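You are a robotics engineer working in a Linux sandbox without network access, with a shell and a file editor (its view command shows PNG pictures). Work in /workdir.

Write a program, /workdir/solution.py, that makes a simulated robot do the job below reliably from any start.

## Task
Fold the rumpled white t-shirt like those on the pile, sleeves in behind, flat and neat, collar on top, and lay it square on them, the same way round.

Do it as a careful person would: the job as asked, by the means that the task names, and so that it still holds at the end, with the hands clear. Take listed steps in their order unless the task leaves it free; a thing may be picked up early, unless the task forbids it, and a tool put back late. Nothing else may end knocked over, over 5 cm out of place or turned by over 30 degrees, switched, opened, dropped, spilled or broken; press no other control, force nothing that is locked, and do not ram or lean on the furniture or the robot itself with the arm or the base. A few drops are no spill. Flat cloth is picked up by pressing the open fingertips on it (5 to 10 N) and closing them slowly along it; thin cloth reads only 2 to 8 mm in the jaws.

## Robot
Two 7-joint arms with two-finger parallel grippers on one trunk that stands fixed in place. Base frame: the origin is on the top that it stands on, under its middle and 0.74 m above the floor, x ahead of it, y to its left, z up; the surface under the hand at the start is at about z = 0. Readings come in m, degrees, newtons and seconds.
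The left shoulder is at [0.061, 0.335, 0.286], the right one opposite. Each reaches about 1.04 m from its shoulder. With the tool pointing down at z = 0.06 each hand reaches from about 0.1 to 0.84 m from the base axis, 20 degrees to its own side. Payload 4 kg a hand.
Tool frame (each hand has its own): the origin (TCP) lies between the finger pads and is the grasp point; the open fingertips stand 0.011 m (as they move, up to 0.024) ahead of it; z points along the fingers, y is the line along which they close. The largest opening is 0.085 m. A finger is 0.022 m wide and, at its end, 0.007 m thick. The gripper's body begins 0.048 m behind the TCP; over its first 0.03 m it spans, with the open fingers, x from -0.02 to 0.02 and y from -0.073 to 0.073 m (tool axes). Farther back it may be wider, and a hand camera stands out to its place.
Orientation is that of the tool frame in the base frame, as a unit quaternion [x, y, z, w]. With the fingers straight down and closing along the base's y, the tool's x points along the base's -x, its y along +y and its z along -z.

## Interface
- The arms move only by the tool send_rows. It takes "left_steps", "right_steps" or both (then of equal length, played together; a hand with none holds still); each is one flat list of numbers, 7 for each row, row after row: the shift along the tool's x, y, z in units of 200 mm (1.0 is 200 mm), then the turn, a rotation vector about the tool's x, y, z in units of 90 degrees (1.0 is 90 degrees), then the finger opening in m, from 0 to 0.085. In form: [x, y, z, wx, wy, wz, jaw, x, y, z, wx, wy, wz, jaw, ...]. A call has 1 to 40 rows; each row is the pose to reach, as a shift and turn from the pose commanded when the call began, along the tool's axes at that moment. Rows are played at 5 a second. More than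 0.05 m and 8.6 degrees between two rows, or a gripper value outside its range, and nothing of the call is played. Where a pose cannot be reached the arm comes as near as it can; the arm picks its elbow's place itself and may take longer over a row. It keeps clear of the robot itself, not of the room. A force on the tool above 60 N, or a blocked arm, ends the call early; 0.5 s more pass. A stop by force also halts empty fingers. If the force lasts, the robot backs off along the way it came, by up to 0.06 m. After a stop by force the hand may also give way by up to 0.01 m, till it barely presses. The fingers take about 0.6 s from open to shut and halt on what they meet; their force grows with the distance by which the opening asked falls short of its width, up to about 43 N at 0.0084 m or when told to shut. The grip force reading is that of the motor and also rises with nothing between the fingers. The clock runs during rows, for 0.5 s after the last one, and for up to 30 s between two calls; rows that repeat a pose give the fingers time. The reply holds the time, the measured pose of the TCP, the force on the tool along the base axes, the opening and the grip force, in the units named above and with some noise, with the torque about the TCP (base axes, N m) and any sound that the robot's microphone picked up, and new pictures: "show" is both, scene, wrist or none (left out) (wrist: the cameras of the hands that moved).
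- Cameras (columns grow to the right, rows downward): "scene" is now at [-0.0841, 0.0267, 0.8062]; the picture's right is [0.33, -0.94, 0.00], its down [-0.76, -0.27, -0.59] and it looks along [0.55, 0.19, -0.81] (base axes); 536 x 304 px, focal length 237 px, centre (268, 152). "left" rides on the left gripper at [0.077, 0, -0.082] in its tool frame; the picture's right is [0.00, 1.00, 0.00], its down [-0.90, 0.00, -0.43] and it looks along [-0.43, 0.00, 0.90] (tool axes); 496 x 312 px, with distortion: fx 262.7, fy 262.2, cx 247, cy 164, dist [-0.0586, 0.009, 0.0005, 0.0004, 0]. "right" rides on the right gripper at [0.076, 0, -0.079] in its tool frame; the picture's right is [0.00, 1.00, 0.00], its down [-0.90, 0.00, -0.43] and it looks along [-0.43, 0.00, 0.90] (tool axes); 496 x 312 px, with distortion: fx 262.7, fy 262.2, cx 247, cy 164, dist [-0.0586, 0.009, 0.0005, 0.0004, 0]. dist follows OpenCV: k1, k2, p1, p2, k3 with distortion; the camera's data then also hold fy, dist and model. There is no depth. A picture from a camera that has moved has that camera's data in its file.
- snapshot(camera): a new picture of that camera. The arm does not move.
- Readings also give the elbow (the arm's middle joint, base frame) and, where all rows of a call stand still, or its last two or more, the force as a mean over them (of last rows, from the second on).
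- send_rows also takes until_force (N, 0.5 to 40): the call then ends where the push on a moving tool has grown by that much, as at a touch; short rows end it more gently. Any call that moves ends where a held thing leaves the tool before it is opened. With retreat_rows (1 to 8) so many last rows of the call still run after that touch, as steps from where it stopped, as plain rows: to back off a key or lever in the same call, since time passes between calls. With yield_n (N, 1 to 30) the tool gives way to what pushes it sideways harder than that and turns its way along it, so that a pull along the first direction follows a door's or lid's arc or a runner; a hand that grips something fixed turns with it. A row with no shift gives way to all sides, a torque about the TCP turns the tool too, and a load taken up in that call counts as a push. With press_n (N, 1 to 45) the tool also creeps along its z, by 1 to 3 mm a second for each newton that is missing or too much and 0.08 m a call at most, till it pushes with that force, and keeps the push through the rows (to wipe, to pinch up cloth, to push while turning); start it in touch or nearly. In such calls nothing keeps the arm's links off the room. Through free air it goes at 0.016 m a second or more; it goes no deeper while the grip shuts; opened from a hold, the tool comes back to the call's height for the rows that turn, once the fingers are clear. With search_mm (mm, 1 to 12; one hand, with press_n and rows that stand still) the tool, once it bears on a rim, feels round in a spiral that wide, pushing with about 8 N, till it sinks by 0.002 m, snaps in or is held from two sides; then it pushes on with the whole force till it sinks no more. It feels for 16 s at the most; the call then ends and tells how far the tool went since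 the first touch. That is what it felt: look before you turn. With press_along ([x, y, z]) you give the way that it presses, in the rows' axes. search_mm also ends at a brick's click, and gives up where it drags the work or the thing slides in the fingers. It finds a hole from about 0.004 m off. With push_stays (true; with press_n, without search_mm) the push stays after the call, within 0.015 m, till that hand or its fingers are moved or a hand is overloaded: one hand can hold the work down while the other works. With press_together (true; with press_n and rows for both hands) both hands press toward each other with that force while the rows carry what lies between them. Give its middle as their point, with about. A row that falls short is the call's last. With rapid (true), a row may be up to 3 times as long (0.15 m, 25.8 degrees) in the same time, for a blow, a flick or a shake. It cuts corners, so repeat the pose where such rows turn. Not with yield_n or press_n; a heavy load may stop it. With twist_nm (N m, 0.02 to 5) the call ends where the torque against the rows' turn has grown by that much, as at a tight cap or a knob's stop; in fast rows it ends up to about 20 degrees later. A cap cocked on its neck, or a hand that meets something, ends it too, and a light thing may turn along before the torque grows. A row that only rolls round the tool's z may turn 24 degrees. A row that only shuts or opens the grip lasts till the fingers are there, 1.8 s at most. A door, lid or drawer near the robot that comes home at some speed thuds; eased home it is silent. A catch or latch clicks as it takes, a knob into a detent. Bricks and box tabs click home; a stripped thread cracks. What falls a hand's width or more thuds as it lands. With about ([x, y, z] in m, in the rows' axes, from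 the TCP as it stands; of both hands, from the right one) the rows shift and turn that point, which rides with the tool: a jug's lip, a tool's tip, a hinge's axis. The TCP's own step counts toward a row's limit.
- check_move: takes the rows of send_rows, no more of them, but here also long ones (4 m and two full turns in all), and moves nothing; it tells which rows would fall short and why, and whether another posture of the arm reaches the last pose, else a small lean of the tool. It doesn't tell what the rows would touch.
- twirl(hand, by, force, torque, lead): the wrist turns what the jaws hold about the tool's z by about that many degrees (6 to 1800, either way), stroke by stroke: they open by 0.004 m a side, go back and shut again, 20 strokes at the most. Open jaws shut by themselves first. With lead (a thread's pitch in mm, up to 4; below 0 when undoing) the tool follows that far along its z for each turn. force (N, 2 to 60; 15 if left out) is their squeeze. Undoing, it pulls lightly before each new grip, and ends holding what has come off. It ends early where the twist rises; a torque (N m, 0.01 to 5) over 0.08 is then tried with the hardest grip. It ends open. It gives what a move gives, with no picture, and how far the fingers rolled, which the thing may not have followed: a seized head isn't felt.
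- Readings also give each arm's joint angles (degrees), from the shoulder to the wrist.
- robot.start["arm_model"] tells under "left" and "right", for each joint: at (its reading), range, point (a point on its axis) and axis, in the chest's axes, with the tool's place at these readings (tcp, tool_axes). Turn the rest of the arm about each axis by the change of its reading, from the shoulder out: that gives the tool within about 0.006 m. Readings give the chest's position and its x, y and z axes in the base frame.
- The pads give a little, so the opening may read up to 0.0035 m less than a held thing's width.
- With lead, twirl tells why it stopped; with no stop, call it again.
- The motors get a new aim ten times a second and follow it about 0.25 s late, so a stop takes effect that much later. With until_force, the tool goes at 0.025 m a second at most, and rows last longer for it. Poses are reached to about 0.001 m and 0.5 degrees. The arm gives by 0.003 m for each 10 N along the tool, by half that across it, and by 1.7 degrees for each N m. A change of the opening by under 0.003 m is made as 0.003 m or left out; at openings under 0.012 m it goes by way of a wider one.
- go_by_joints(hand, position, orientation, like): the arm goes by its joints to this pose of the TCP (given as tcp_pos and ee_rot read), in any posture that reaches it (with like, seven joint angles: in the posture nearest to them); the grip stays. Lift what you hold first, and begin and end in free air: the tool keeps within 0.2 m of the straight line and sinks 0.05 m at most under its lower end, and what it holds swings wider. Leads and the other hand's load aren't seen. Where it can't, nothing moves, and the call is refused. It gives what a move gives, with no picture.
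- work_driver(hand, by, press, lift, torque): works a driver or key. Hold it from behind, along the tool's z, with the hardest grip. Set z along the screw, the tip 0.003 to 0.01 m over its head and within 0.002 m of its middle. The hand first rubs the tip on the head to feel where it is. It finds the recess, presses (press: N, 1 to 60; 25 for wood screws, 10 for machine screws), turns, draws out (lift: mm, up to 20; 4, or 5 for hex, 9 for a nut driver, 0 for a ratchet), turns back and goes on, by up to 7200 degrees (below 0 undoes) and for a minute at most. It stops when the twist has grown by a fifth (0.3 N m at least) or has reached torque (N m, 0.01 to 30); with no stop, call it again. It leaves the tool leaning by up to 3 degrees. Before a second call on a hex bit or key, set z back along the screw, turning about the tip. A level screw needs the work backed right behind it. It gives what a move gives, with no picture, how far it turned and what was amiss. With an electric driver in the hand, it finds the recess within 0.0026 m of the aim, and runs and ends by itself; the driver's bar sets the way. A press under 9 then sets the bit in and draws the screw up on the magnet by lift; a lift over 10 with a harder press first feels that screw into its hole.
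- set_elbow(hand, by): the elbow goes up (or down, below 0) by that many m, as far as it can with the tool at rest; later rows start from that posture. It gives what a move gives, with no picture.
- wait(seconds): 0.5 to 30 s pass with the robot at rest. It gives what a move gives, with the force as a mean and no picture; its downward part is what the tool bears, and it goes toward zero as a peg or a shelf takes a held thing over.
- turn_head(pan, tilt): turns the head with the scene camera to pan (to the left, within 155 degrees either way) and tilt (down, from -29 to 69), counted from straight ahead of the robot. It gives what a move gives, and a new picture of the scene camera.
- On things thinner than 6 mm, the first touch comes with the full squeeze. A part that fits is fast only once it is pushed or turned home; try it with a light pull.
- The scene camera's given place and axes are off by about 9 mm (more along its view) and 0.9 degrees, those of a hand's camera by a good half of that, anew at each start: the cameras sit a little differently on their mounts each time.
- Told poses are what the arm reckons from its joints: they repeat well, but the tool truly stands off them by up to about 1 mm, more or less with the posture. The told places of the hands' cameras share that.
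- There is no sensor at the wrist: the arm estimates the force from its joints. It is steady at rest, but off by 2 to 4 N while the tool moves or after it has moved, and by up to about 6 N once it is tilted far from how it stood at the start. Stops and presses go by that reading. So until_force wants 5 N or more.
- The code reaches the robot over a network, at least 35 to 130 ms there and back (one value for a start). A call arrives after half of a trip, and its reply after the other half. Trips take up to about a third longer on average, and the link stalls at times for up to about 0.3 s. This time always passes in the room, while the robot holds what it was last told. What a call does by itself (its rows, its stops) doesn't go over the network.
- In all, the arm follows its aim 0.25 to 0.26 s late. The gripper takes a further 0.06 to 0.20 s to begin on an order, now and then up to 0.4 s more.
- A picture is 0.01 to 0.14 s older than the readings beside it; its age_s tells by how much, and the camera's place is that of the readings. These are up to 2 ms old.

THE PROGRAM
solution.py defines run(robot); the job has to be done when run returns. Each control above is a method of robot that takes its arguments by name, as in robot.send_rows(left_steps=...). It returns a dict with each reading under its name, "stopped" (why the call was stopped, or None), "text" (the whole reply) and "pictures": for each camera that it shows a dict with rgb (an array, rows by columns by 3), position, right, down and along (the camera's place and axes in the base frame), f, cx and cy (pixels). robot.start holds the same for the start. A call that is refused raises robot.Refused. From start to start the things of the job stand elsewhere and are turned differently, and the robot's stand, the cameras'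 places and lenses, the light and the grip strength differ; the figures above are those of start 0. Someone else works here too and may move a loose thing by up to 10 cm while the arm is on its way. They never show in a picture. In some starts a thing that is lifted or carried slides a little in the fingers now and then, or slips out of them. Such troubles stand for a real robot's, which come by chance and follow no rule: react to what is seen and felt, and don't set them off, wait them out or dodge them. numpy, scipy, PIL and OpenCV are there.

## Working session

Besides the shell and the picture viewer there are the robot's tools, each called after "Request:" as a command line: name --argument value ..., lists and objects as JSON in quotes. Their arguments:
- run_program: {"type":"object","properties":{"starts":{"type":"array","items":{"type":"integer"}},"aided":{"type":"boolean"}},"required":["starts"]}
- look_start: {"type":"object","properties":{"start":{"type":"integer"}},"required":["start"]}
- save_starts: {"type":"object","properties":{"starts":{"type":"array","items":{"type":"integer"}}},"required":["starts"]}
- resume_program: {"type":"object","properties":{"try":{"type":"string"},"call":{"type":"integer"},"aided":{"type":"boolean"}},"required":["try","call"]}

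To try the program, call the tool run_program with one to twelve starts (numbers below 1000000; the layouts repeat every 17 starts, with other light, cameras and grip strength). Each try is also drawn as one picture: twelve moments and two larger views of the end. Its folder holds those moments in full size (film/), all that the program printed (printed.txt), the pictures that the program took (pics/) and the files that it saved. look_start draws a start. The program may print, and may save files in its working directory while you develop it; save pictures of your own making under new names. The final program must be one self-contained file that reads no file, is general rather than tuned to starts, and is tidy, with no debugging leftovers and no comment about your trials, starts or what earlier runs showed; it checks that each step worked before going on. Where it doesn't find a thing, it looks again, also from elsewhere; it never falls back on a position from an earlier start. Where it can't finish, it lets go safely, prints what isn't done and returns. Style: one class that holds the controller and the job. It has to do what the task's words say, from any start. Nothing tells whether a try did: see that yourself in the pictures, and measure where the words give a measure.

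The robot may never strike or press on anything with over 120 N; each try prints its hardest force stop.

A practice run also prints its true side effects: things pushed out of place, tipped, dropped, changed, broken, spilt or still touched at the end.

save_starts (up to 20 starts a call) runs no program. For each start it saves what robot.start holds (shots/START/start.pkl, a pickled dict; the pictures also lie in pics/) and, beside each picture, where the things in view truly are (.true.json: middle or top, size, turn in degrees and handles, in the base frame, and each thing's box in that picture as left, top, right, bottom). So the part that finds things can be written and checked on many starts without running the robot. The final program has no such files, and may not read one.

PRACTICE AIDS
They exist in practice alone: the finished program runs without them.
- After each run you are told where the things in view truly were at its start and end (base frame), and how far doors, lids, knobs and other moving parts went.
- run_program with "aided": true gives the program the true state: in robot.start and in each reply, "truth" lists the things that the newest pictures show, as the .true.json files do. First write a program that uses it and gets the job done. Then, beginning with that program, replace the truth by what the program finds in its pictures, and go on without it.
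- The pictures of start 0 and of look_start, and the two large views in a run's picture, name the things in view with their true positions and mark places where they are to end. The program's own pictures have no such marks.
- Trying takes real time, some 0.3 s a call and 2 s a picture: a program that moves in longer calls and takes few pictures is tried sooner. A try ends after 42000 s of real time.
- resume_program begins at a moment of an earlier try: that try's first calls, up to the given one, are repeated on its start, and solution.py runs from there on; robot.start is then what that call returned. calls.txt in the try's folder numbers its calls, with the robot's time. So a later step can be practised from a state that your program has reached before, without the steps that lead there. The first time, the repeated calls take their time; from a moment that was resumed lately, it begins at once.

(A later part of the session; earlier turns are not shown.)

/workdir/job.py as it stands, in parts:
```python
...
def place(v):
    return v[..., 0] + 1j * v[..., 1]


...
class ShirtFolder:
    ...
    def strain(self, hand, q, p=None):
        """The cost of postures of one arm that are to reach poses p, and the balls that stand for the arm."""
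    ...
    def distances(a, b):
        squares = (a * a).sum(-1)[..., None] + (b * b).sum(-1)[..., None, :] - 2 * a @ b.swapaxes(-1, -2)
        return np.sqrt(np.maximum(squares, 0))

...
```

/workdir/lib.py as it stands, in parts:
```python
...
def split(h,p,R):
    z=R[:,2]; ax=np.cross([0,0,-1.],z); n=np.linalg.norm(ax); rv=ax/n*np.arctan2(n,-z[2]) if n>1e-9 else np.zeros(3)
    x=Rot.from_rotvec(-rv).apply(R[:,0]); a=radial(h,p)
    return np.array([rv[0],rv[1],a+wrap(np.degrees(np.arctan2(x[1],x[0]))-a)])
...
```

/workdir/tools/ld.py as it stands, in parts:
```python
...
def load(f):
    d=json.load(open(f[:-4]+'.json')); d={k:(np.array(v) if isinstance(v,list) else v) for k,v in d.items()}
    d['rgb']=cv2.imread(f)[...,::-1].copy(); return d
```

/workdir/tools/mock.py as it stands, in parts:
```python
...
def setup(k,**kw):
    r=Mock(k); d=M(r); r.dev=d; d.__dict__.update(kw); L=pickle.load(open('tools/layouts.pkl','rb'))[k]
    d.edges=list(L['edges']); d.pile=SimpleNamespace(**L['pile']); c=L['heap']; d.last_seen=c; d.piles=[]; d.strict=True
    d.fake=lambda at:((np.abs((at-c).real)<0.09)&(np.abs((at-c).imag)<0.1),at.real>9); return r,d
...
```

```bash
cd /workdir && cat dev.py && cat tools/e.py tools/mockall.sh && ls tools
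```

```text
import sys,os,time,pickle,inspect,traceback
from job import *
import job
def draw(j,view,fit=None,dist=None,pts=(),half=0.33,txt='',centre=None):
    im=(view.rgb*(0.35+0.65*view.seen[...,None])).astype('u1')
    if fit is not None:
        loc=(view.cells-fit.origin)/fit.way
        d=dist(loc,*fit.rest); im[np.abs(d)<0.0013]=(255,0,0)
    for h in pts: im[np.abs(view.cells-h)<0.005]=(0,0,255)
    c=((view.centre if centre is None else centre)-view.cells[0,0])/CELL; n=int(half/CELL)
    im=cv2.getRectSubPix(im,(2*n,2*n),(float(round(c.imag)),float(round(c.real))))[::-1,::-1].copy()
    cv2.putText(im,txt,(2,12),0,0.4,(255,255,0),1); return im
def c2(z): return f'({z.real:.3f},{z.imag:.3f})'
def deg(w): return int(round(np.degrees(np.angle(w))))
def callers(n=4):
    f=sys._getframe(1); out=[]
    while f and len(out)<n:
        if f.f_code.co_filename.endswith('job.py') and not f.f_code.co_name.startswith('<'): out.append(f.f_code.co_name)
        f=f.f_back
    return out
class Logged:
    def __init__(s,r,dev): s.r,s.dev,s.start,s.Refused,s.n=r,dev,r.start,r.Refused,0
    def __getattr__(s,name):
        def f(**k):
            t=time.time(); s.n+=1
            try: n=getattr(s.r,name)(**k)
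            except s.Refused as e: print('  REFUSED',name,e,np.round(k.get('position',[]),2),np.round(k.get('like',[]))); raise
            if name=='check_move':
                if 'every row' not in n['text']: print('  CHECK',n['text'][:300])
                return n
            rows=max([len(v)//7 for a,v in k.items() if a.endswith('_steps')]+[0])
            l=f"[{s.n}] t={n['time_s']:.1f} real={time.time()-t:.0f} {name if name!='send_rows' else rows} {'<'.join(callers())}"+(f" STOP={n['stopped']}" if n['stopped'] else '')
            for h in HANDS:
                if h+'_steps' in k or k.get('hand')==h:
                    l+=f"\n     {h[0]} {np.round(n[h+'_tcp_pos'],3).tolist()} F{n[h+'_contact_force']} w{n[h+'_grip_width']} g{n[h+'_grip_force']} q{np.round(n[h+'_joint angles']).astype(int).tolist()}"
                    if 'like' in k and np.abs(np.array(k['like'])-n[h+'_joint angles']).max()>5: l+=f" UNLIKE {np.round(k['like']).astype(int).tolist()}"
            for x in n['text'].split('\n'):
                if 'reach' in x or 'sound' in x.lower() or 'left the' in x: l+='\n   !! '+x
            print(l); s.last=n
            if s.dev.budget and n['time_s']>s.dev.budget or time.time()-s.dev.t0>s.dev.real_budget: raise TimeoutError
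            return n
        return f
class Dev(ShirtFolder):
    fault=0; patting=offing=False; dry=False; strict=False; mock=False; fake=None; budget=None; real_budget=1e9; shape='D'; face=1; pic=0; save=True
    def __init__(s,robot):
        s.t0=time.time(); super().__init__(Logged(robot,s)); s.costs=[]
    def keep(s,tag,im):
        s.pic+=1
        if s.save: cv2.imwrite(f'v{s.pic:02d}_{tag}.png',im[...,::-1])
    def truth(s):
        for t in s.now.get('truth') or []:
            if 'white' in t['name']: print('   TRUE',{k:v for k,v in t.items() if k not in('name','box')})
    def find_table(s):
        super().find_table(); print('edges',[(deg(n),round(float(d),3),bool(w)) for n,d,w in s.edges])
    def refine_edges(s,*a):
        old=list(s.edges); super().refine_edges(*a)
        if any(abs(x[1]-y[1])>0.011 for x,y in zip(old,s.edges)): print('edges',[(deg(n),round(float(d),3),bool(w)) for n,d,w in s.edges])
    def box_in_view(s,*a):
        b=super().box_in_view(*a); who=callers(2)
        print('box' if s.loaded else 'pilebox',who,b and f'{c2(b.centre)} {deg(b.way)} {b.length:.3f}x{b.width:.3f} z {a[2]:.3f} fill {b.fill:.2f}',[(t['centre'],t['yaw']) for t in s.now.get('truth') or [] if 'yaw' in t])
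        if b and s.loaded and s.save and not s.dry:
            s.truth(); s.dump(); s.shoot('on'); s.keep('load',draw(s,s.view,SimpleNamespace(origin=0,way=1,rest=[]),lambda at:box_distance(at,s.pile),half=0.2))
        return b
    def measure_pile(s,c):
        r=super().measure_pile(c); b=s.pile
        if r: print(f'pile {c2(b.centre)} {deg(b.way)} {b.length:.3f}x{b.width:.3f} top {b.top:.3f}')
        return r
    def feel_pile(s):
        t=s.pile.top; super().feel_pile(); print(f'FELT {t:.3f} -> {s.pile.top:.4f}')
    def calibrate(s,h,t):
        super().calibrate(h,t); print('CALIB',h,np.round(s.camera_shifts.get(h,[9]),4))
    def dump(s):
        v=s.view; pickle.dump((v.cells[0,0],v.rgb.astype('u1'),np.packbits(v.mask),np.packbits(v.seen),np.packbits(v.ink),np.packbits(v.free)),open(f'look{s.robot.n:03d}.pkl','wb'))
    def slide_pile(s,goal,*a):
        print('SLIDE',c2(s.pile.centre),'->',c2(goal),'loaded',s.loaded); r=super().slide_pile(goal,*a); print('SLID',r,c2(s.pile.centre),deg(s.pile.way)); return r
    def approach(s,ch,o):
        if o>0.08: print('PUSH',ch.hands,f'cost {ch.cost:.1f}',[(c2(place(p)),int(np.degrees(dot(place(p[4:]),1j*ch.inward[0])))) for p in ch.poses[0][[1,3]]])
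        super().approach(ch,o)
    def insist_on(s,f,l):
        print('FAULTS',callers(1)[0],' '.join(f'{k}{v:.2f}' for k,v in f.items()))
        if s.dry:
            if s.fault and 'overhang' in f: s.fault-=1; raise Misshapen('mock')
            return
        if 'overhang' in f and s.save:
            pile=s.pile; local=(s.view.cells[s.view.mask]-pile.centre)/pile.way
            print('OVERHANG',np.round(np.array([np.percentile(p,[0.3,99.7]) for p in (local.real,local.imag)])*[-1,1]+CELL-np.array([[pile.length],[pile.width]])/2,3).tolist())
            with s.recovering():
                h=list(s.now['pictures'])[0]; keep=s.view; out=unit(pile.centre-BASE[h])
                off=min((0.17j*out,-0.17j*out),key=lambda o:abs(pile.centre+o-0.35))
                s.watch(pile.centre+off,0.33,[h]); s.shoot('obl'); s.view=keep
        super().insist_on(f,l)
    def packet(s,*a):
        b=super().packet(*a); s.last_packet=b; return b
    def plan_carrying(s,p,centre,way,level):
        s.carry_args=(centre,np.broadcast_to(way,len(centre)),level); return super().plan_carrying(p,centre,way,level)
    def carry(s,p,ch):
        print('CARRY',s.MODE); super().carry(p,ch)
    def pat(s):
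        pile=s.pile
        for name,spots in (('fold',[-0.085+0.055j,-0.085-0.055j]),('collar',[0.075+0.055j,0.075-0.055j]),('mid',[0.045j,-0.045j])):
            for sp in spots:
                with s.recovering():
                    at=pile.centre+pile.way*(sp+s.load_shift)
                    ch=s.choose(s.plan(at,pile.top+FINGER+np.array([0.06,0.0]),pile.way*np.array([1,1j])[:,None,None],0.0,hover=0.17))
                    goals={ch.hands[0]:ch.postures[0]}; h=ch.hands[0]
                    goals[OTHER[h]]=s.parking(OTHER[h],ch.postures[0][None],at)[0]
                    if ch.cost>FEASIBLE: continue
                    s.travel(goals); hover,above,below=ch.poses[0,:3]
                    s.move({h:[hover,above]}); s.move({h:[changed(below,z=below[2]+0.008)]*2},step=0.015); s.move({h:[above,hover]})
            with s.recovering():
                s.watch(pile.centre,0.42); print('PATTED',name); s.truth(); s.shoot('pat')
    def run(s):
        super().run(); print('FINISHED'); s.truth()
        if s.loaded and not s.dry:
            s.inspect()
            if s.patting: s.pat()
            if s.offing: s.take_off(); s.look(); s.pile_has_moved()
    def look(s,*a):
        v=super().look(*a); print('LOOK',c2(v.centre),f'area {v.mask.sum()*CELL**2:.3f} cut {len(v.cut)}'); s.truth(); s.view=v
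        if s.save and not s.dry: s.dump()
        return v
    def flaws(s,v,sh):
        r=super().flaws(v,sh); t=f'flat m{sh.match:.2f} e{sh.miss*1e3:.1f} '+' '.join(f'{k[:3]}{x:.1f}' for k,x in r.items()); print(t,c2(sh.origin),deg(sh.way))
        if 'shape' not in r: s.keep('flat',draw(s,v,sh,s.pattern_distance,txt=t))
        return r
    def recognise(s,v):
        s.fit=f=super().recognise(v); print(f'crease m{f.match:.2f} e{f.miss*1e3:.1f}',np.round(f.rest,2)); return f
    def plan_laying(s,v,pairs,wanted):
        f=s.fit; t=' '.join(p.name+('-up' if dot(p.front,p.inward)>0 else '-down') for p in pairs); print('pairs',t)
        if pairs: s.keep('pair',draw(s,v,f,lambda at,a,d:s.creased_distance(at,np.exp(1j*a),d),[h for p in pairs for h in p.held],txt=f'm{f.match:.2f} '+t))
        s.pairs=pairs; r=super().plan_laying(v,pairs,wanted)
        if r: print('laid by',r.name,'drag',r.drag,'cost',r.cost.round(1),'best folding place cost',s.folding_places[2].min().round(2))
        return r
    def refit(s,v,sh,side):
        f=super().refit(v,sh,side); t=f'sides {f.reach[1]:.3f} {f.reach[-1]:.3f} m{f.match:.2f} {deg(f.way/sh.way)} {c2((f.origin-sh.origin)/sh.way)}'; print(t,c2(f.origin))
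        s.keep('side',draw(s,v,f,lambda at,a:np.max([s.pattern_distance(at),at.imag-f.reach[1],-at.imag-f.reach[-1]],axis=0),txt=t)); return f
    def box_round(s,v,m,*a):
        b=super().box_round(v,m,*a); who=callers(1)[0]
        if who in('packet',):
            t=f'{b.length:.3f}x{b.width:.3f} fill {b.fill:.2f}'; print('packet',t,c2(b.centre),deg(b.way))
            s.keep(who,draw(s,v,SimpleNamespace(origin=0,way=1,rest=[]),lambda at:box_distance(at,b),txt=t,centre=b.centre))
        return b
    def inspect(s):
        s.pile_has_moved(); c=s.pile.centre; h=min(HANDS,key=lambda h:abs(place(s.pose_of(h))-c)); out=unit(c-BASE[h])
        for i,(off,z) in enumerate(((0,0.3),(0.2j,0.3),(-0.2j,0.3))):
            with s.recovering():
                if s.room(c+off*out,False)>-0.15: s.watch(c+off*out,z,[h]); s.shoot(f'side{i}')
        with s.recovering():
            e=pose(c-out*0.3,0.17,np.angle(out),out*np.radians(72),0.085); q=s.follow(h,s.posture(h,e),np.array([e,e]))[-1]
            if s.strain(h,q,e)[0]<6: s.travel({h:q,OTHER[h]:s.parking(OTHER[h],q[None],c)[0]}); s.move({h:[s.pose_of(h)]},'wrist'); s.shoot('low')
            s.watch(c,0.42,[h])
    def shoot(s,tag):
        for h in s.now['pictures']: p=s.picture(h); s.keep('end_'+tag,np.asarray(p['rgb'])); pickle.dump((p,vars(s.pile)),open(f'v{s.pic:02d}_end_{tag}.pkl','wb'))
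    def top_view(s,cam,cells,*a,**k):
        v=super().top_view(cam,cells,*a,**k)
        if s.dry and s.fake and cam!='scene' and not {'find_pile','measure_pile','box_in_view','check_walls','calibrate'}&set(callers()):
            v.cloth,v.ink=s.fake(cells); v.rgb[v.cloth]=220
        return v
    def holds(s,h):
        return (s.jaw[h]==0) if s.dry else super().holds(h)
    def still_there(s,*a):
        r=super().still_there(*a)
        if not r: print('   not there!')
        return r or s.dry
    def audit(s,Q):
        n=max(len(q) for q in Q.values()); Q={h:Q[h] if h in Q else np.tile(s.joints(h),(n,1)) for h in HANDS}
        (a,A),(b,B)=(s.strain(h,Q[h]) for h in HANDS); c=s.clash(A[:,None],B[:,None])[:,0,0]
        if max(a.max(),b.max(),c.max())>1.5:
            print(f'   audit {callers(3)}: left {a.max():.1f}@{a.argmax()} right {b.max():.1f}@{b.argmax()} clash {c.max():.1f}@{c.argmax()} of {len(a)}')
        s.costs.append(max(a.max(),b.max(),c.max()))
    def route(s,goals):
        moves=super().route(goals); keep=s.now; s.now=dict(keep)
        for h,q in moves:
            s.audit({h:np.linspace(s.joints(h),q,25)}); s.now[h+'_joint angles']=np.degrees(q)
        s.now=keep; return moves
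    def move(s,ways,show=None,step=0.044):
        rows=s.rows_through(ways,0.044); s.audit({h:s.follow(h,s.joints(h),r) for h,r in rows.items()})
        if s.dry and not s.mock and 'push_pile' not in callers():
            ways={h:[changed(p,z=max(p[2],0.1)) for p in w] for h,w in ways.items()}
        super().move(ways,show,step)
    def handle(s,ch,*a,**k):
        who=callers(1)[0].replace('spread_out','lay_face_down'); s.chosen=ch
        print('HANDLE',who,f'cost {ch.cost:.1f} total {ch.total:.1f}',{str(h):[c2(place(w[1])),int(np.degrees(abs(place(w[1][4:])))),c2(place(w[-3])),int(np.degrees(w[-1][3]-w[0][3])),int(np.degrees(abs(place(w[-3][4:]))))] for h,w in zip(ch.hands,ch.poses)})
        if who in('draw_out','open_up'): s.keep(who,draw(s,s.view,pts=place(ch.poses[:,1]),txt=f'{who} c{ch.cost:.1f}'))
        super().handle(ch,*a,**k); s.faked=(who,ch)
        if not s.dry: return
        ends=place(ch.poses[:,-3]); go=unit(np.mean(ends-place(ch.poses[:,-4])))
        ink=lambda l:(np.abs(l-0.27)<0.05)
        if who=='draw_out':
            g=ends[0]+0.03*go; s.fake=lambda at:((lambda l:(l.real>0)&(l.real<0.48)&(np.abs(l.imag)<np.minimum(np.minimum(l.real,0.48-l.real)*0.9+0.015,0.07)))((at-(g-0.48*go))/go),at.real>9)
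        elif who=='open_up':
            A,B=(0.29+0.22j,0.02-0.135j) if s.shape=='D' else (0.30+0.21j,0.30-0.21j)
            n=1j*unit(A-B); n=n if (n.real<0)==(s.shape=='D') else -n; off=dot(A-MIDDLE,n)+0.01
            w=go/n; o=ends.mean()-w*(A+B)/2
            s.fake=lambda at:(s.creased_distance((at-o)/w,n,off)<0,ink((at-o)/w-(0.03 if s.shape=='D' else -0.04))&(s.face>0))
        elif who=='lay_face_down':
            sh=any(p.name=='shoulders' and abs(p.held.mean()-place(ch.poses[:,1]).mean())<0.02 for p in s.pairs)
            w=go if sh else -go; o=ends.mean()-w*(0.389-BITE if sh else BITE); s.lim={1:1,-1:1}; s.span=[-1,1]; s.o,s.w=o,w
            s.fake=lambda at:((lambda l:(s.pattern_distance(l)<0)&(l.imag<s.lim[1])&(-l.imag<s.lim[-1])&(l.real>s.span[0])&(l.real<s.span[1]))((at-o)/w),at.real>9)
        elif who in('fold_sides','fold_in_half'):
            d=go/s.w
            if abs(d.imag)>0.7: s.lim[-int(np.sign(d.imag))]=0.093
            else: s.span=[-1,0.215]
        elif who=='carry':
            c,w,level=s.carry_args; b=SimpleNamespace(centre=c[ch.index],way=w[ch.index],length=0.22,width=0.185)
            s.fake=lambda at:(box_distance(at,b)<0,at.real>9)
def main(robot,cls=Dev,**kw):
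    sys.stdout=open('log.txt','w',buffering=1); print(kw)
    d=cls(robot); d.__dict__.update(kw)
    try: d.run(); print('END')
    except TimeoutError: print('BUDGET')
    except Exception: print(traceback.format_exc())
    return d
class Ed:
    def __init__(s,f): s.f=f; s.s=open(f).read()
    def rep(s,a,b,n=1):
        assert s.s.count(a)>=1,a
        assert n is None or s.s.count(a)==n,(s.s.count(a),a)
        s.s=s.s.replace(a,b)
    def between(s,a,b,new):
        i=s.s.index(a); j=s.s.index(b,i); s.s=s.s[:i]+new+s.s[j:]
    def save(s): open(s.f,'w').write(s.s)
#!/bin/bash
cd /workdir; export OMP_NUM_THREADS=1 OPENBLAS_NUM_THREADS=1
python3 -u tools/mock.py ${3:-7,4,1,2,3,5,6,0,8} "$1" "${2:-dict()}" > view/mockA.txt 2>&1 &
python3 -u tools/mock.py ${4:-10,16,11,12,13,14,15,9} "$1" "${2:-dict()}" > view/mockB.txt 2>&1; wait
cat view/mockA.txt view/mockB.txt | grep -v audit | sed "s/[(',]//g; s/)/,/g" | cut -c1-220 | uniq -c | sed 's/^ *1 //'
__pycache__
a1.py
a2.py
big.py
col.py
col2.py
col3.py
col4.py
col5.py
cover.py
cuffs.py
e.py
edges.pkl
grips.py
hmap.py
hover.py
ik.py
kin.py
landings.py
layouts.pkl
ld.py
loads.py
looks.py
mklay.py
mock.py
mockall.sh
mont.py
pinches.py
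pk.py
places.py
pushes.py
refused.py
replay.py
rp.py
sheet.py
strips.py
summ.py
summ2.py
sv.py
t1.py
t_fit.py
t_flat.py
t_flaws.py
t_pack.py
t_pack2.py
t_pack3.py
t_pile.py
t_table.py
times.py
top.py
top2.py
why.py
whyplace.py
```

```bash
cd /workdir && sed -n 1118,1130p job.py; cat tools/loads.py; python3 tools/summ2.py 021 341 353 347 348 344 356 | cut -c1-260
```

```text
        """Takes held cloth back the way it came, opens the hands and raises them."""
        trail, self.trail = self.trail, {}
        self.doubt = min(self.doubt + 0.7, 2.8)
        try:
            if any(self.holds(hand) for hand in trail):
                fine = {hand: between(poses, 8) for hand, poses in trail.items()}
                reached = sum(np.linalg.norm(poses[:, :3] - self.pose_of(hand)[:3], axis=1)
                              for hand, poses in fine.items()).argmin()
                self.move({hand: [changed(p, z=max(p[2], 0.05)) for p in poses[[reached, *range(reached // 8 * 8, -1, -8)]]]
                           for hand, poses in fine.items()})
        except Mishap as mishap:
            print("letting go here:", mishap)
        for hand in HANDS:
import sys; sys.path[:0]=['/workdir/tools']
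from rp import *
import os
# loads.py run [starts]: strip, packet, load, oblique for each round
R=[]
def tile(v,c,w,a,b,txt,res=0.0013,hw=0.135):
    loc=np.arange(a,b,-res)[:,None]+1j*np.arange(hw,-hw,-res)
    g=np.median(v.rgb[v.mask].max(-1)); im=np.stack([sample(v.rgb[...,k],v.cells,c+w*loc) for k in range(3)],-1); im=np.clip((im*(200/g)-60)*1.35,0,255).astype('u1')
    cv2.putText(im,txt,(2,11),0,0.42,(0,0,255),1); return im
run=sys.argv[1]
for d in sorted(glob.glob(f'runs/{run}_*')):
    k=int(d.split('start')[1])
    if len(sys.argv)>2 and str(k) not in sys.argv[2:]: continue
    L=open(d+'/log.txt').read().split('\n'); n=0; j=folder(run,k); row={}; mode=''
    def V():
        x=[x for x in (n,n+1,n-1,n-2,n-3) if os.path.exists(f'{d}/look{x:03d}.pkl')][0]; return view_of(j,run,k,x)
    def flush():
        if 'P' in row: R.append(np.hstack([row.get(x,row['P']*0) for x in 'SPL']))
        row.clear()
    for l in L:
        m=re.match(r'\[(\d+)\]',l)
        if m: n=int(m[1])
        m=re.search(r'^flat .* \((\S+),(\S+)\) (\S+)$',l)
        if m: w=np.exp(1j*np.radians(float(m[3])))
        m=re.search(r'^sides .* \((\S+),(\S+)\)$',l)
        if m:
            t=tile(V(),complex(float(m[1]),float(m[2])),w,0.455,-0.035,f'{k}',0.00213,0.125); row['S']=cv2.resize(t,(t.shape[1],231))
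        m=re.match(r'packet (\S+) fill (\S+) \((\S+),(\S+)\) (\S+)',l)
        if m and 'P' not in row: row['P']=tile(V(),complex(float(m[3]),float(m[4])),np.exp(1j*np.radians(float(m[5]))),0.15,-0.15,m[1])
        if l.startswith('CARRY'): mode=l[6:]
        m=re.match(r"box \['check_stack'.*?\] \((\S+),(\S+)\) (\S+) (\S+)",l)
        if m and 'L' not in row: row['L']=tile(V(),complex(float(m[1]),float(m[2])),np.exp(1j*np.radians(float(m[3]))),0.15,-0.15,mode+' '+m[4])
        if l.startswith('not good'): flush()
    flush()
W=max(r.shape[1] for r in R); R=[cv2.copyMakeBorder(r,0,3,0,W-r.shape[1]+6,0) for r in R]
while len(R)%3: R.append(R[0]*0)
cv2.imwrite('view/s.png',np.vstack([np.hstack(R[i:i+3]) for i in range(0,len(R),3)])[...,::-1])
021_start341 D D O L (cor1.6) L (end0.7 pla8.1) L () S [097 -] S [097 085] H 217x190 P{} p p p 218x190 P{} end C C{} p C{} <FINISHED> <END>
021_start344 D D O L8.7 (pla1.4) L (pla1.4) L (pla1.4) L (pla1.3) S [- 098] S [080 098] H 231x194 P{cor0.98} end C15.8 <the arms cannot do that there> 230x194 P{cor0.98} end C15.2 <the arms cannot do that there> 231x194 P{cor0.95} end C15.2 <the arms cannot do
     D O D O16.2 <the arms cannot do that there> O17.1 <the arms cannot do that there> O17.2 <the arms cannot do that there> D O L8.3 () L () S [- 094] S [083 094] H 209x185 P{} end C <BUDGET>
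021_start347 D O <the arms have no clear way there> <the arms have no clear way there> <the arms have no clear way there> D O9.4 L8.8 (pla0.8) S [093 -] S [093 088] H 217x184 P{} p p 216x185 P{} end C C{ple0.84 cor1.08 ove1.04} ##(corners)##
     D p p D O L10.2 (ple1.0 pla1.1) L (pla1.4) L () S [- 098] S [092 098] H <!! left hand out of reach, approached as far as the arm can:> <a move ended early: out of reach> [092 098] H 221x201 P{} p p 221x201 P{} end C C{siz0.96 ove1.35} <BUDGET>
021_start348 D D O L () L () S [- 091] S [083 091] H 226x179 P{} p 226x179 P{} end C12.0 <!! left hand out of reach, approached as far as the arm can:> <a move ended early: out of reach> 226x179 P{} end C10.0 C{ple4.22 bul3.42 mid1.62 cor2.39 siz3.56 ove6.30} 
     D p D O L (cor0.6 pla1.0) L <CHECK left hand would fall short: row 12 (row 12: the arm wo> <the arms would fall short> (cor0.6 pla1.0) L <REFUSED go_by_joints it found no way there; nothing moved [ > <the left hand cannot get there: it found no wa> (cor0.
     D D O L <BUDGET>
021_start353 D D O L9.9 (ple0.8 pla0.9) L () S [- 095] S [088 095] H 202x190 P{bul1.03 cor0.91 siz0.92} ##(bulges)##
     D O9.8 D O L9.9 (ple1.0 pla0.7) L () S [- 090] S [093 090] H 211x177 P{} p p 211x177 P{} end C C{} p p C{} <FINISHED> <END>
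021_start356 D D O L8.9 () L (ple0.7) S [- 090] S [084 090] H10.5 <CHECK left hand would fall short: row 12, 13 (row 12: the ar> <the arms would fall short> [084 090] H10.7 <CHECK left hand would fall short: row 12, 13 (row 12: the ar> <the arms would fall sho
     D D O L () L () S [- 085] S [094 085] H 221x186 P{cor0.84} end C8.2 <REFUSED go_by_joints it found no way there; nothing moved [ > <the left hand cannot get there: it found no wa> 219x186 P{} end C13.8 <the arms cannot do that there> 218x184 P{} end C11.6
     D D O D O <BUDGET>
```

```bash
cd /workdir && python3 tools/loads.py 021 341 353 347 348 && python3 -c "
import cv2; print(cv2.imread('view/s.png').shape)"
```

```text
(702, 1620, 3)
```

View /workdir/view/s.png

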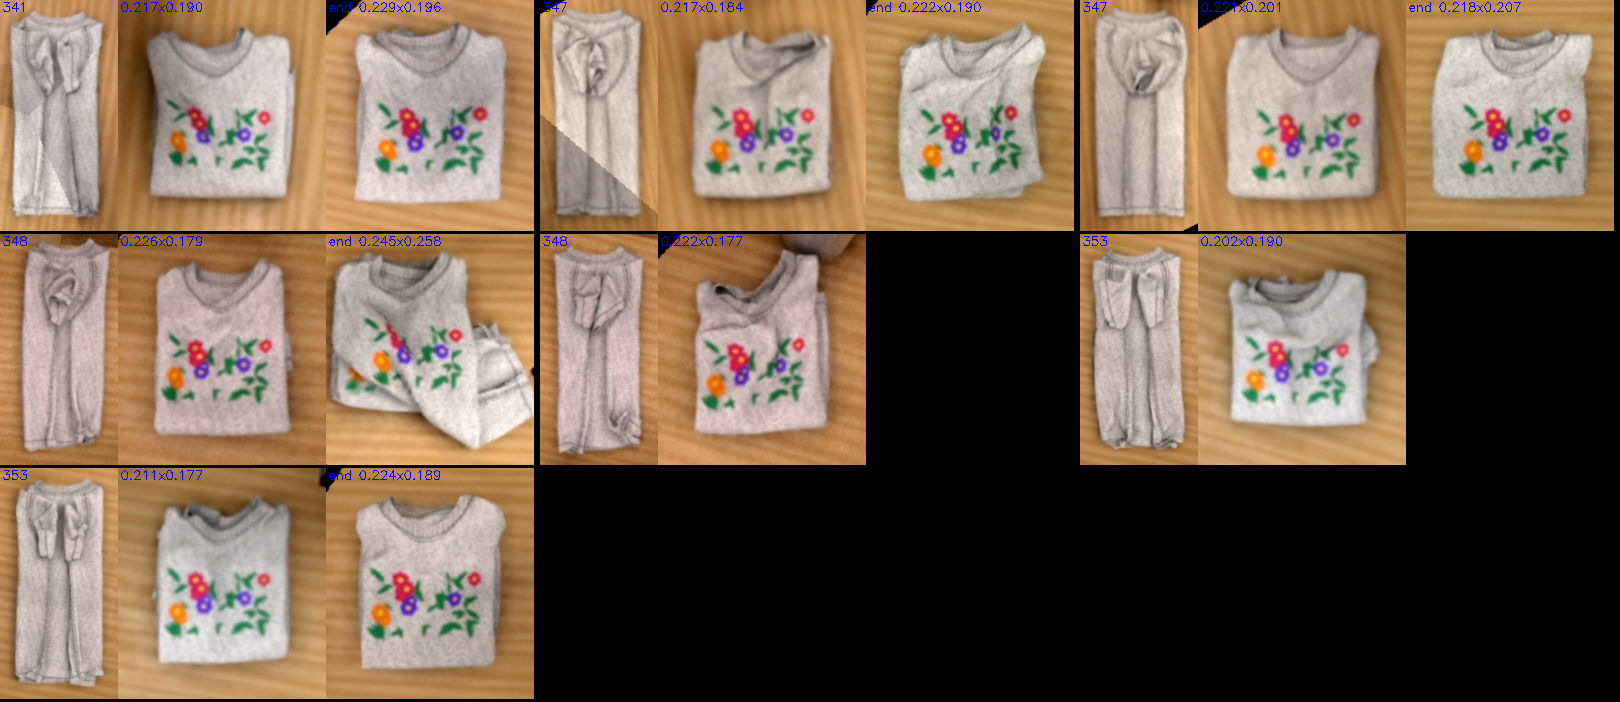

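```bash
cd /workdir && cat tools/places.py; cat tools/mock.py | head -120; cat /tmp/t2.py | head -40
```

```text
import sys; sys.path[:0]=['/workdir','/workdir/tools']
from mock import *
T=[]
for k in map(int,sys.argv[1].split(',')):
    r,d=setup(k); d.MODE=sys.argv[2]; t=time.time(); o,w,drag,c=d.places_to_lay('hem'); O,W,C=d.folding_places; i=C.argmin()
    hard,_=d.folding_cost(O[[i]],W[[i]]); crowd=d.crowding(O[[i]],W[[i]],d.shirt_points(),0.025)
    print(k,f'best {C[i]:.1f} hardest {hard[0]:.1f} crowd {crowd[0]:.1f} at {c2(O[i]+MIDDLE*W[i])} {deg(W[i])}; by hem {c[0]:.1f} {c2(o[0]+MIDDLE*w[0])} {deg(w[0])} drag {drag[0]} cpu {time.time()-t:.0f}')
    f=lambda o,w:(lambda at:(d.pattern_distance((at-o)/w)<0,))
    d.piles=[d.pile]; T.append(plot(d,str(k),[(f(O[i],W[i]),(0,0,255)),(f(o[0],w[0]),(255,0,0))]))
pickle.dump(T,open(f'/tmp/pl{sys.argv[3]}.pkl','wb'))
import sys,pickle,time,json,io,contextlib; sys.path[:0]=['/workdir','/workdir/tools']
from dev import *
class Refused(Exception): pass
class Mock:
    Refused=Refused
    def __init__(s,k):
        s.start=pickle.load(open(f'shots/{k}/start.pkl','rb')); s.s=dict(s.start); s.active=0
    def reply(s,show=()):
        d=dict(s.s); d['pictures']={}
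        for h in show:
            R=Rotation.from_quat(d[h+'_ee_rot']); p=dict(s.start['pictures'][h])
            p.update(rgb=np.zeros((312,496,3),'u1')+np.array([200,166,125],'u1'),position=d[h+'_tcp_pos']+R.apply([0.077,0,-0.082]),right=R.apply([0,1,0]),down=R.apply([-0.902,0,-0.4315]),along=R.apply([-0.4315,0,0.902])); d['pictures'][h]=p
        return d
    def setq(s,h,q):
        P,_,T=s.dev.chain(h,q); s.s[h+'_joint angles']=np.degrees(q); s.s[h+'_tcp_pos']=P[7]; s.s[h+'_ee_rot']=Rotation.from_matrix(T).as_quat(); s.s[h+'_elbow']=P[3]
    def go_by_joints(s,hand,position,orientation,like):
        s.s['time_s']+=1+np.abs(np.array(like)-s.s[hand+'_joint angles']).max()/21.5; s.setq(hand,np.radians(like)); return s.reply()
    def check_move(s,**k):
        assert all(len(v)<=280 for v in k.values()); return {'text':'every row is in reach'}
    def send_rows(s,show=None,**k):
        hs=[]
        for h in HANDS:
            if h+'_steps' not in k: continue
            r=np.array(k[h+'_steps']).reshape(-1,7); hs.append(h); assert 1<=len(r)<=40
            R=Rotation.from_quat(s.s[h+'_ee_rot']); P=np.vstack([np.zeros(3),r[:,:3]*0.2]); Q=Rotation.from_rotvec(np.vstack([np.zeros(3),r[:,3:6]*np.pi/2]))
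            assert np.linalg.norm(np.diff(P,axis=0),axis=1).max()<0.05 and np.degrees((Q[:-1].inv()*Q[1:]).magnitude()).max()<8.6,'row too long'
            assert r[:,6].min()>=0 and r[:,6].max()<=0.085
            p0=np.array(s.s[h+'_tcp_pos'])
            ps=[ShirtFolder.pose_of(SimpleNamespace(now={h+'_tcp_pos':p0+R.apply(a),h+'_ee_rot':(R*q).as_quat()},jaw={h:0}),h) for a,q in zip(P[1:],Q[1:])]
            s.setq(h,s.dev.follow(h,np.radians(s.s[h+'_joint angles']),np.array(ps+ps[-1:]*2))[-1])
            s.s[h+'_grip_width']=r[-1,6]; s.s[h+'_grip_force']=30
        s.s['time_s']+=len(r)*0.2+0.6
        if any(np.array(v)[6::7].min()==0 for v in k.values()): s.active+=len(r)*0.2+0.6
        return s.reply(hs if show else ())
class M(Dev):
    dry=mock=True; save=False
    fault=0
    def survey(s): pass
    def box_in_view(s,hand,centre,z,way=None):
        cells=grid(centre,0.35); m=box_distance(cells,s.pile)<0
        v=SimpleNamespace(cells=cells,seen=m|True,free=m|True,z=z,with_pile=False,rgb=np.zeros(m.shape+(3,)),ink=m&False); s.view=s.outlined(v,m); s.piles.append(SimpleNamespace(**vars(s.pile)))
        return s.box_round(v,m,way)
def setup(k,**kw):
    r=Mock(k); d=M(r); r.dev=d; d.__dict__.update(kw); L=pickle.load(open('tools/layouts.pkl','rb'))[k]
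    d.edges=list(L['edges']); d.pile=SimpleNamespace(**L['pile']); c=L['heap']; d.last_seen=c; d.piles=[]; d.strict=True
    d.fake=lambda at:((np.abs((at-c).real)<0.09)&(np.abs((at-c).imag)<0.1),at.real>9); return r,d
def plot(d,k,shapes):
    cells=grid(0.35,0.75,0.005); im=np.zeros(cells.shape+(3,),'u1')+60; im[d.room(cells)>0]=(200,166,125)
    for f,col in shapes:
        m=f(cells)[0]; im[m&~grown(m,-1)]=col
    for b in d.piles:
        m=box_distance(cells,b)<0; im[m&~grown(m,-1)]=(255,255,255)
    im=im[::-1,::-1].copy(); cv2.putText(im,k,(2,12),0,0.45,(255,255,0),1); return im
if __name__=='__main__':
    T=[]; ks=[int(x) for x in sys.argv[1].split(',')]
    for k in ks:
        for shape,face in eval(sys.argv[2]):
            r,d=setup(k,shape=shape,face=face,**(eval(sys.argv[3]) if len(sys.argv)>3 else {})); shapes=[]; orig=d.look
            def look(*a):
                f=d.fake; m=f(grid(0.35,0.75,0.005)); shapes.append((lambda c,m=m:m,[(0,0,0),(0,0,255),(255,0,0),(0,120,0),(0,120,0),(0,120,0)][min(len(shapes),5)])); return orig(*a)
            d.look=look; d.real_budget=200; t=time.time(); b=io.StringIO()
            with contextlib.redirect_stdout(b):
                try: d.run()
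                except Exception: print('TRACE',traceback.format_exc())
            open(f'view/mock{k}{shape}{face}.txt','w').write(b.getvalue())
            print('costs',__import__('re').findall(r'(?:HANDLE \w*?|)(\w{4}) (?:\S+ |)cost ([\d.]+)','\n'.join(l for l in b.getvalue().split('\n') if l[:4] in('HAND','PUSH')))); print(f'== {k} {shape} {face} cpu {time.time()-t:.0f} sim {r.s["time_s"]:.0f} active {r.active:.0f} carries {b.getvalue().count("HANDLE")} max {max(d.costs):.1f}')
            for l in b.getvalue().split('\n'):
                if any(x in l for x in ('again','enough','not done')) or ('audit' in l and max(float(x.split('@')[0].split()[-1]) for x in __import__('re').findall(r' [\d.]+@',l))>7): print('  ',l)
            if 'TRACE' in b.getvalue(): print('\n'.join(b.getvalue().split('TRACE')[1].split('\n')[-9:])); sys.exit()
            T.append(plot(d,f'{k} {shape} {face}',shapes[:3]+shapes[-1:]))
    while len(T)%6: T.append(T[0]*0)
    cv2.imwrite(f'view/m{ks[0]}.png',np.vstack([np.hstack(T[i:i+6]) for i in range(0,len(T),6)])[...,::-1])
import sys,re,glob; sys.path[:0]=['/workdir','/workdir/tools']
from mock import *
np.set_printoptions(precision=2,suppress=True,linewidth=200)
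r,d=setup(14); seen=set()
for f in sorted(glob.glob('runs/021_*/log.txt')):
    L=open(f).read().split('\n'); q={}
    for i,l in enumerate(L):
        m=re.match(r'     ([lr]) .*? q(\[.*?\])',l)
        if m: q[{'l':'left','r':'right'}[m[1]]]=eval(m[2])
        if 'REFUSED' in l:
            h=re.search(r'the (\w+) hand',L[i+1])[1]; like=np.array([float(x) for x in l[l.rindex('[')+1:-1].split()])
            key=(f,h,tuple(like//10))
            if key in seen: continue
            seen.add(key); P,_,T=d.chain(h,np.radians(like)); c,b=d.strain(h,np.radians(like))
            print(f[5:17],h,like,'wrist',P[5],'tcp',P[7],'cam',b[-3],'cost',c.round(1),'from',q.get(h),'other',q.get(OTHER[h]))
```

```bash
cd /workdir && export OMP_NUM_THREADS=1 OPENBLAS_NUM_THREADS=1 && (python3 tools/places.py 4,8,7,5 end a > /tmp/a.txt 2>&1 & python3 tools/places.py 10,16,12,3 end b > /tmp/b.txt 2>&1; wait); cat /tmp/a.txt /tmp/b.txt; python3 -c "
import pickle,cv2,numpy as np
a,b=(pickle.load(open(f'/tmp/pl{x}.pkl','rb')) for x in 'ab')
cv2.imwrite('view/s.png',np.vstack([np.hstack(a),np.hstack(b)])[...,::-1])
L=pickle.load(open('tools/layouts.pkl','rb'))
for k in (4,8,10,16,7,5,12,3): print(k,[(int(np.degrees(np.angle(n))),round(float(d),2),bool(w)) for n,d,w in L[k]['edges']],np.round(L[k]['pile']['centre'],2),int(np.degrees(np.angle(L[k]['pile']['way']))))
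"
```

```text
4 best 14.9 hardest 6.7 crowd 0.5 at (0.277,-0.063) 60; by hem 29.7 (0.249,-0.034) 53 drag 0.065 cpu 11
8 best 13.9 hardest 5.3 crowd 1.1 at (0.309,-0.079) 53; by hem 25.9 (0.295,-0.065) 45 drag 0.065 cpu 13
7 best 20.1 hardest 8.9 crowd 0.0 at (0.259,0.111) -142; by hem 18.8 (0.259,0.111) -142 drag 0.065 cpu 13
5 best 12.7 hardest 3.2 crowd 0.0 at (0.341,-0.141) 38; by hem 13.8 (0.311,-0.174) -38 drag 0.065 cpu 12
10 best 16.3 hardest 6.7 crowd 1.6 at (0.277,-0.063) 60; by hem 43.0 (0.295,-0.050) 45 drag 0.065 cpu 11
16 best 16.2 hardest 6.7 crowd 1.5 at (0.277,-0.063) 60; by hem 33.5 (0.249,-0.034) 53 drag 0.065 cpu 11
12 best 14.1 hardest 3.2 crowd 1.4 at (0.341,-0.141) 38; by hem 17.4 (0.310,-0.175) -45 drag 0.065 cpu 12
3 best 2.8 hardest 1.8 crowd 0.0 at (0.395,-0.070) -135; by hem 4.0 (0.433,-0.134) -98 drag 0.065 cpu 15
4 [(46, 0.37, False), (136, 1.03, True), (-134, 0.42, True), (-44, 0.7, False)] (0.47-0.28j) -131
8 [(44, 0.38, False), (134, 0.92, True), (-136, 0.43, True), (-46, 0.79, False)] (0.58-0.28j) -139
10 [(46, 0.36, False), (136, 1.08, True), (-134, 0.45, True), (-44, 0.7, False)] (0.48-0.26j) -138
16 [(46, 0.37, False), (136, 1.05, True), (-134, 0.44, True), (-44, 0.7, False)] (0.52-0.25j) -126
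7 [(45, 1.03, False), (135, 0.36, False), (-135, 0.71, True), (-45, 0.42, True)] (0.47+0.74j) -44
5 [(45, 0.37, False), (135, 0.83, True), (-135, 0.44, True), (-45, 0.9, False)] (0.65-0.37j) -142
12 [(46, 0.35, False), (136, 0.84, True), (-134, 0.43, True), (-44, 0.9, False)] (0.65-0.34j) -126
3 [(1, 0.75, True), (91, 0.4, False), (-179, 0.06, False), (-89, 1.2, True)] (0.25+0.23j) 1
```

View /workdir/view/s.png

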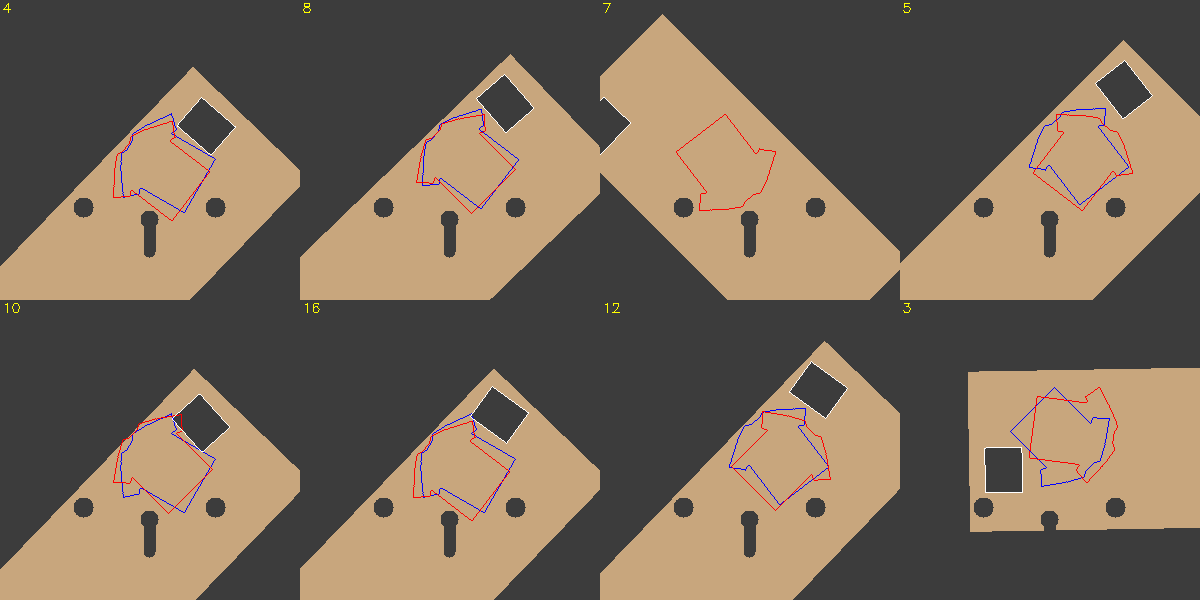

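```bash
cd /workdir && cat > /tmp/t3.py <<'EOF'
import sys,re,glob; sys.path[:0]=['/workdir','/workdir/tools']
from mock import *
np.set_printoptions(precision=3,suppress=True,linewidth=200)
r,d=setup(14); d.edges=[]; d.pile=None; seen=set(); good=[]; bad=[]
def feat(h,q,o):
    c,b=d.strain(h,np.radians(q)); g=d.distances(b[5:],STAND[:,:3])-RADII[5:,None]-STAND[:,3]
    own,oth=(slice(-8,-4),slice(-4,None))[::1 if h=='left' else -1]
    ob=d.strain(OTHER[h],np.radians(o))[1]; gg=d.distances(b,ob)-RADII[:,None]-RADII
    k=np.unravel_index(g[:,oth].argmin(),g[:,oth].shape)
    return np.array([g[:,oth].min(),g[:,own].min(),g[:,:3].min(),g[:,3:-8].min(),gg.min(),c,k[0]+5,k[1],abs(place(b[-1])-BASE[OTHER[h]])])
for f in sorted(glob.glob('runs/0[12][019]_*/log.txt')):
    if f[5:8] in('010','011','029'): continue
    L=open(f).read().split('\n'); q={}
    for i,l in enumerate(L):
        m=re.match(r'     ([lr]) .*? q(\[.*?\])',l)
        if m:
            h={'l':'left','r':'right'}[m[1]]; q[h]=eval(m[2])
            if len(q)==2 and not re.match(r'     r ',L[i+1]):
                short=re.search(r'!! (\w+) hand out of reach',L[i+1])
                for h in HANDS:
                    if short and short[1]==h: bad.append(('short',f[5:17],h,feat(h,q[h],q[OTHER[h]])))
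                    else: good.append(feat(h,q[h],q[OTHER[h]]))
        if 'REFUSED go_by' in l and len(q)==2:
            m=re.search(r'the (\w+) hand',L[i+1])
            if not m: continue
            h=m[1]; like=np.array([float(x) for x in l[l.rindex('[')+1:-1].split()]); key=(f,h,tuple(like//10))
            if key in seen: continue
            seen.add(key); bad.append(('ref  ',f[5:17],h,feat(h,like,q[OTHER[h]])))
G=np.array(good); print(len(G),'other own trunk mast arm cost ball k dist')
for p in (0,0.1,0.3,1,3): print(p,np.percentile(G,p,axis=0))
print(G[np.argsort(G[:,0])[:14]])
for b in bad: print(*b)
EOF
python3 /tmp/t3.py; grep -h "CHECK" runs/021_*/log.txt | cut -c1-260 | sort | uniq -c | sort -rn | head -8
```

```text
16619 other own trunk mast arm cost ball k dist
0 [-0.017  0.006  0.002 -0.001 -0.     0.     5.     0.     0.099]
0.1 [0.013 0.056 0.014 0.023 0.009 0.    5.    1.    0.118]
0.3 [0.023 0.075 0.026 0.026 0.019 0.    5.    1.    0.134]
1 [0.037 0.101 0.046 0.039 0.029 0.    5.    1.    0.155]
3 [0.093 0.145 0.076 0.087 0.038 0.    5.    3.    0.201]
[[-0.017  0.321  0.134  0.046  0.06  15.058 10.     3.     0.115]
 [-0.017  0.321  0.134  0.046  0.06  15.058 10.     3.     0.115]
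 [-0.011  0.321  0.14   0.033  0.041 11.489 10.     3.     0.118]
 [-0.011  0.321  0.14   0.033  0.041 11.489 10.     3.     0.118]
 [ 0.008  0.287  0.122  0.036  0.072  3.489 10.     3.     0.1  ]
 [ 0.008  0.378  0.083  0.086  0.054  3.311  9.     3.     0.169]
 [ 0.008  0.378  0.083  0.086  0.068  3.311  9.     3.     0.169]
 [ 0.01   0.318  0.092  0.032  0.091  2.817 10.     3.     0.128]
 [ 0.011  0.316  0.091  0.033  0.091  2.602 10.     3.     0.129]
 [ 0.011  0.358  0.149  0.191  0.07   2.552  9.     3.     0.13 ]
 [ 0.011  0.31   0.064  0.057  0.094  3.877 10.     3.     0.163]
 [ 0.012  0.294  0.115  0.043  0.101  2.172 10.     3.     0.117]
 [ 0.013  0.297  0.123  0.05   0.098  1.929 10.     3.     0.119]
 [ 0.013  0.358  0.156  0.194  0.064  1.912  9.     3.     0.126]]
ref   019_start241 right [-0.051  0.321  0.157  0.115  0.021 45.879 10.     3.     0.086]
ref   019_start85/ right [ 0.15   0.244  0.089  0.075  0.151  0.201 10.     3.     0.304]
ref   019_start85/ left [ 0.149  0.244  0.089  0.075  0.144  0.203 10.     3.     0.304]
ref   019_start85/ right [ 0.182  0.244  0.071  0.015  0.184 16.945 10.     3.     0.327]
ref   019_start86/ right [ 0.15   0.244  0.089  0.075  0.146  0.201 10.     3.     0.304]
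short 019_start92/ left [ 0.319  0.081  0.072  0.207  0.04  17.674  7.     3.     0.444]
ref   019_start94/ right [ 0.15   0.244  0.089  0.075  0.15   0.201 10.     3.     0.304]
ref   019_start94/ right [ 0.182  0.244  0.071  0.015  0.163 16.945 10.     3.     0.327]
ref   019_start99/ right [ 0.15   0.244  0.089  0.075  0.142  0.201 10.     3.     0.304]
ref   020_start258 right [-0.05   0.321  0.154  0.109  0.022 44.433 10.     3.     0.087]
ref   020_start260 left [ 0.035  0.253  0.064  0.026  0.124  6.289 10.     3.     0.147]
short 020_start277 left [ 0.177  0.216 -0.008  0.126  0.055 17.361 10.     2.     0.283]
short 020_start277 left [ 0.176  0.216 -0.008  0.125  0.055 17.167 10.     2.     0.28 ]
ref   021_start343 right [ 0.017  0.358  0.156  0.194  0.043  1.255 11.     3.     0.126]
ref   021_start343 right [0.022 0.344 0.106 0.05  0.099 0.438 9.    3.    0.133]
ref   021_start343 left [0.902 0.367 0.728 0.582 0.06  0.    5.    3.    1.102]
ref   021_start345 right [ 0.47   0.328  0.447  0.393 -0.008  0.     5.     3.     0.699]
short 021_start347 left [ 0.247  0.161 -0.006  0.105  0.043  9.884  7.     3.     0.397]
short 021_start348 left [-0.017  0.321  0.134  0.046  0.06  15.058 10.     3.     0.115]
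ref   021_start348 left [ 0.029  0.32   0.064  0.015  0.103  1.681 11.     2.     0.115]
ref   021_start356 left [ 0.008  0.345  0.098  0.077  0.076  3.511 11.     3.     0.123]
ref   021_start356 left [-0.007  0.341  0.141  0.044  0.044  9.514 10.     3.     0.124]
      1   CHECK right hand would fall short: row 11, 12 (row 11: the arm would meet the robot's body; short by 0.004 m and 0.0 degrees; no clear posture reaches the last pose from here; it does with the tool turned by [-16.0, 20.0, -16.0] degrees about the base axes)
      1   CHECK right hand would fall short: row 11, 12 (row 11: the arm would meet the robot's body; short by 0.003 m and 0.0 degrees; no clear posture reaches the last pose from here; it does with the tool turned by [-16.0, 20.0, -16.0] degrees about the base axes)
      1   CHECK right hand would fall short: row 11, 12 (row 11: the arm would meet the other arm; short by 0.004 m and 0.0 degrees; no clear posture reaches the last pose from here)
      1   CHECK left hand would fall short: row 12, 13 (row 12: the arm would meet the robot's body; short by 0.022 m and 10.0 degrees; no clear posture reaches the last pose from here)
      1   CHECK left hand would fall short: row 12, 13 (row 12: the arm would meet the robot's body; short by 0.02 m and 9.0 degrees; no clear posture reaches the last pose from here)
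      1   CHECK left hand would fall short: row 12, 13 (row 12: the arm would meet the robot's body; short by 0.018 m and 13.0 degrees; no clear posture reaches the last pose from here)
      1   CHECK left hand would fall short: row 12, 13 (row 12: the arm would meet the robot's body; short by 0.016 m and 11.0 degrees; no clear posture reaches the last pose from here)
      1   CHECK left hand would fall short: row 12 (row 12: the arm would meet the other arm; short by 0.007 m and 1.0 degrees; another posture of the arm reaches the last pose)
```

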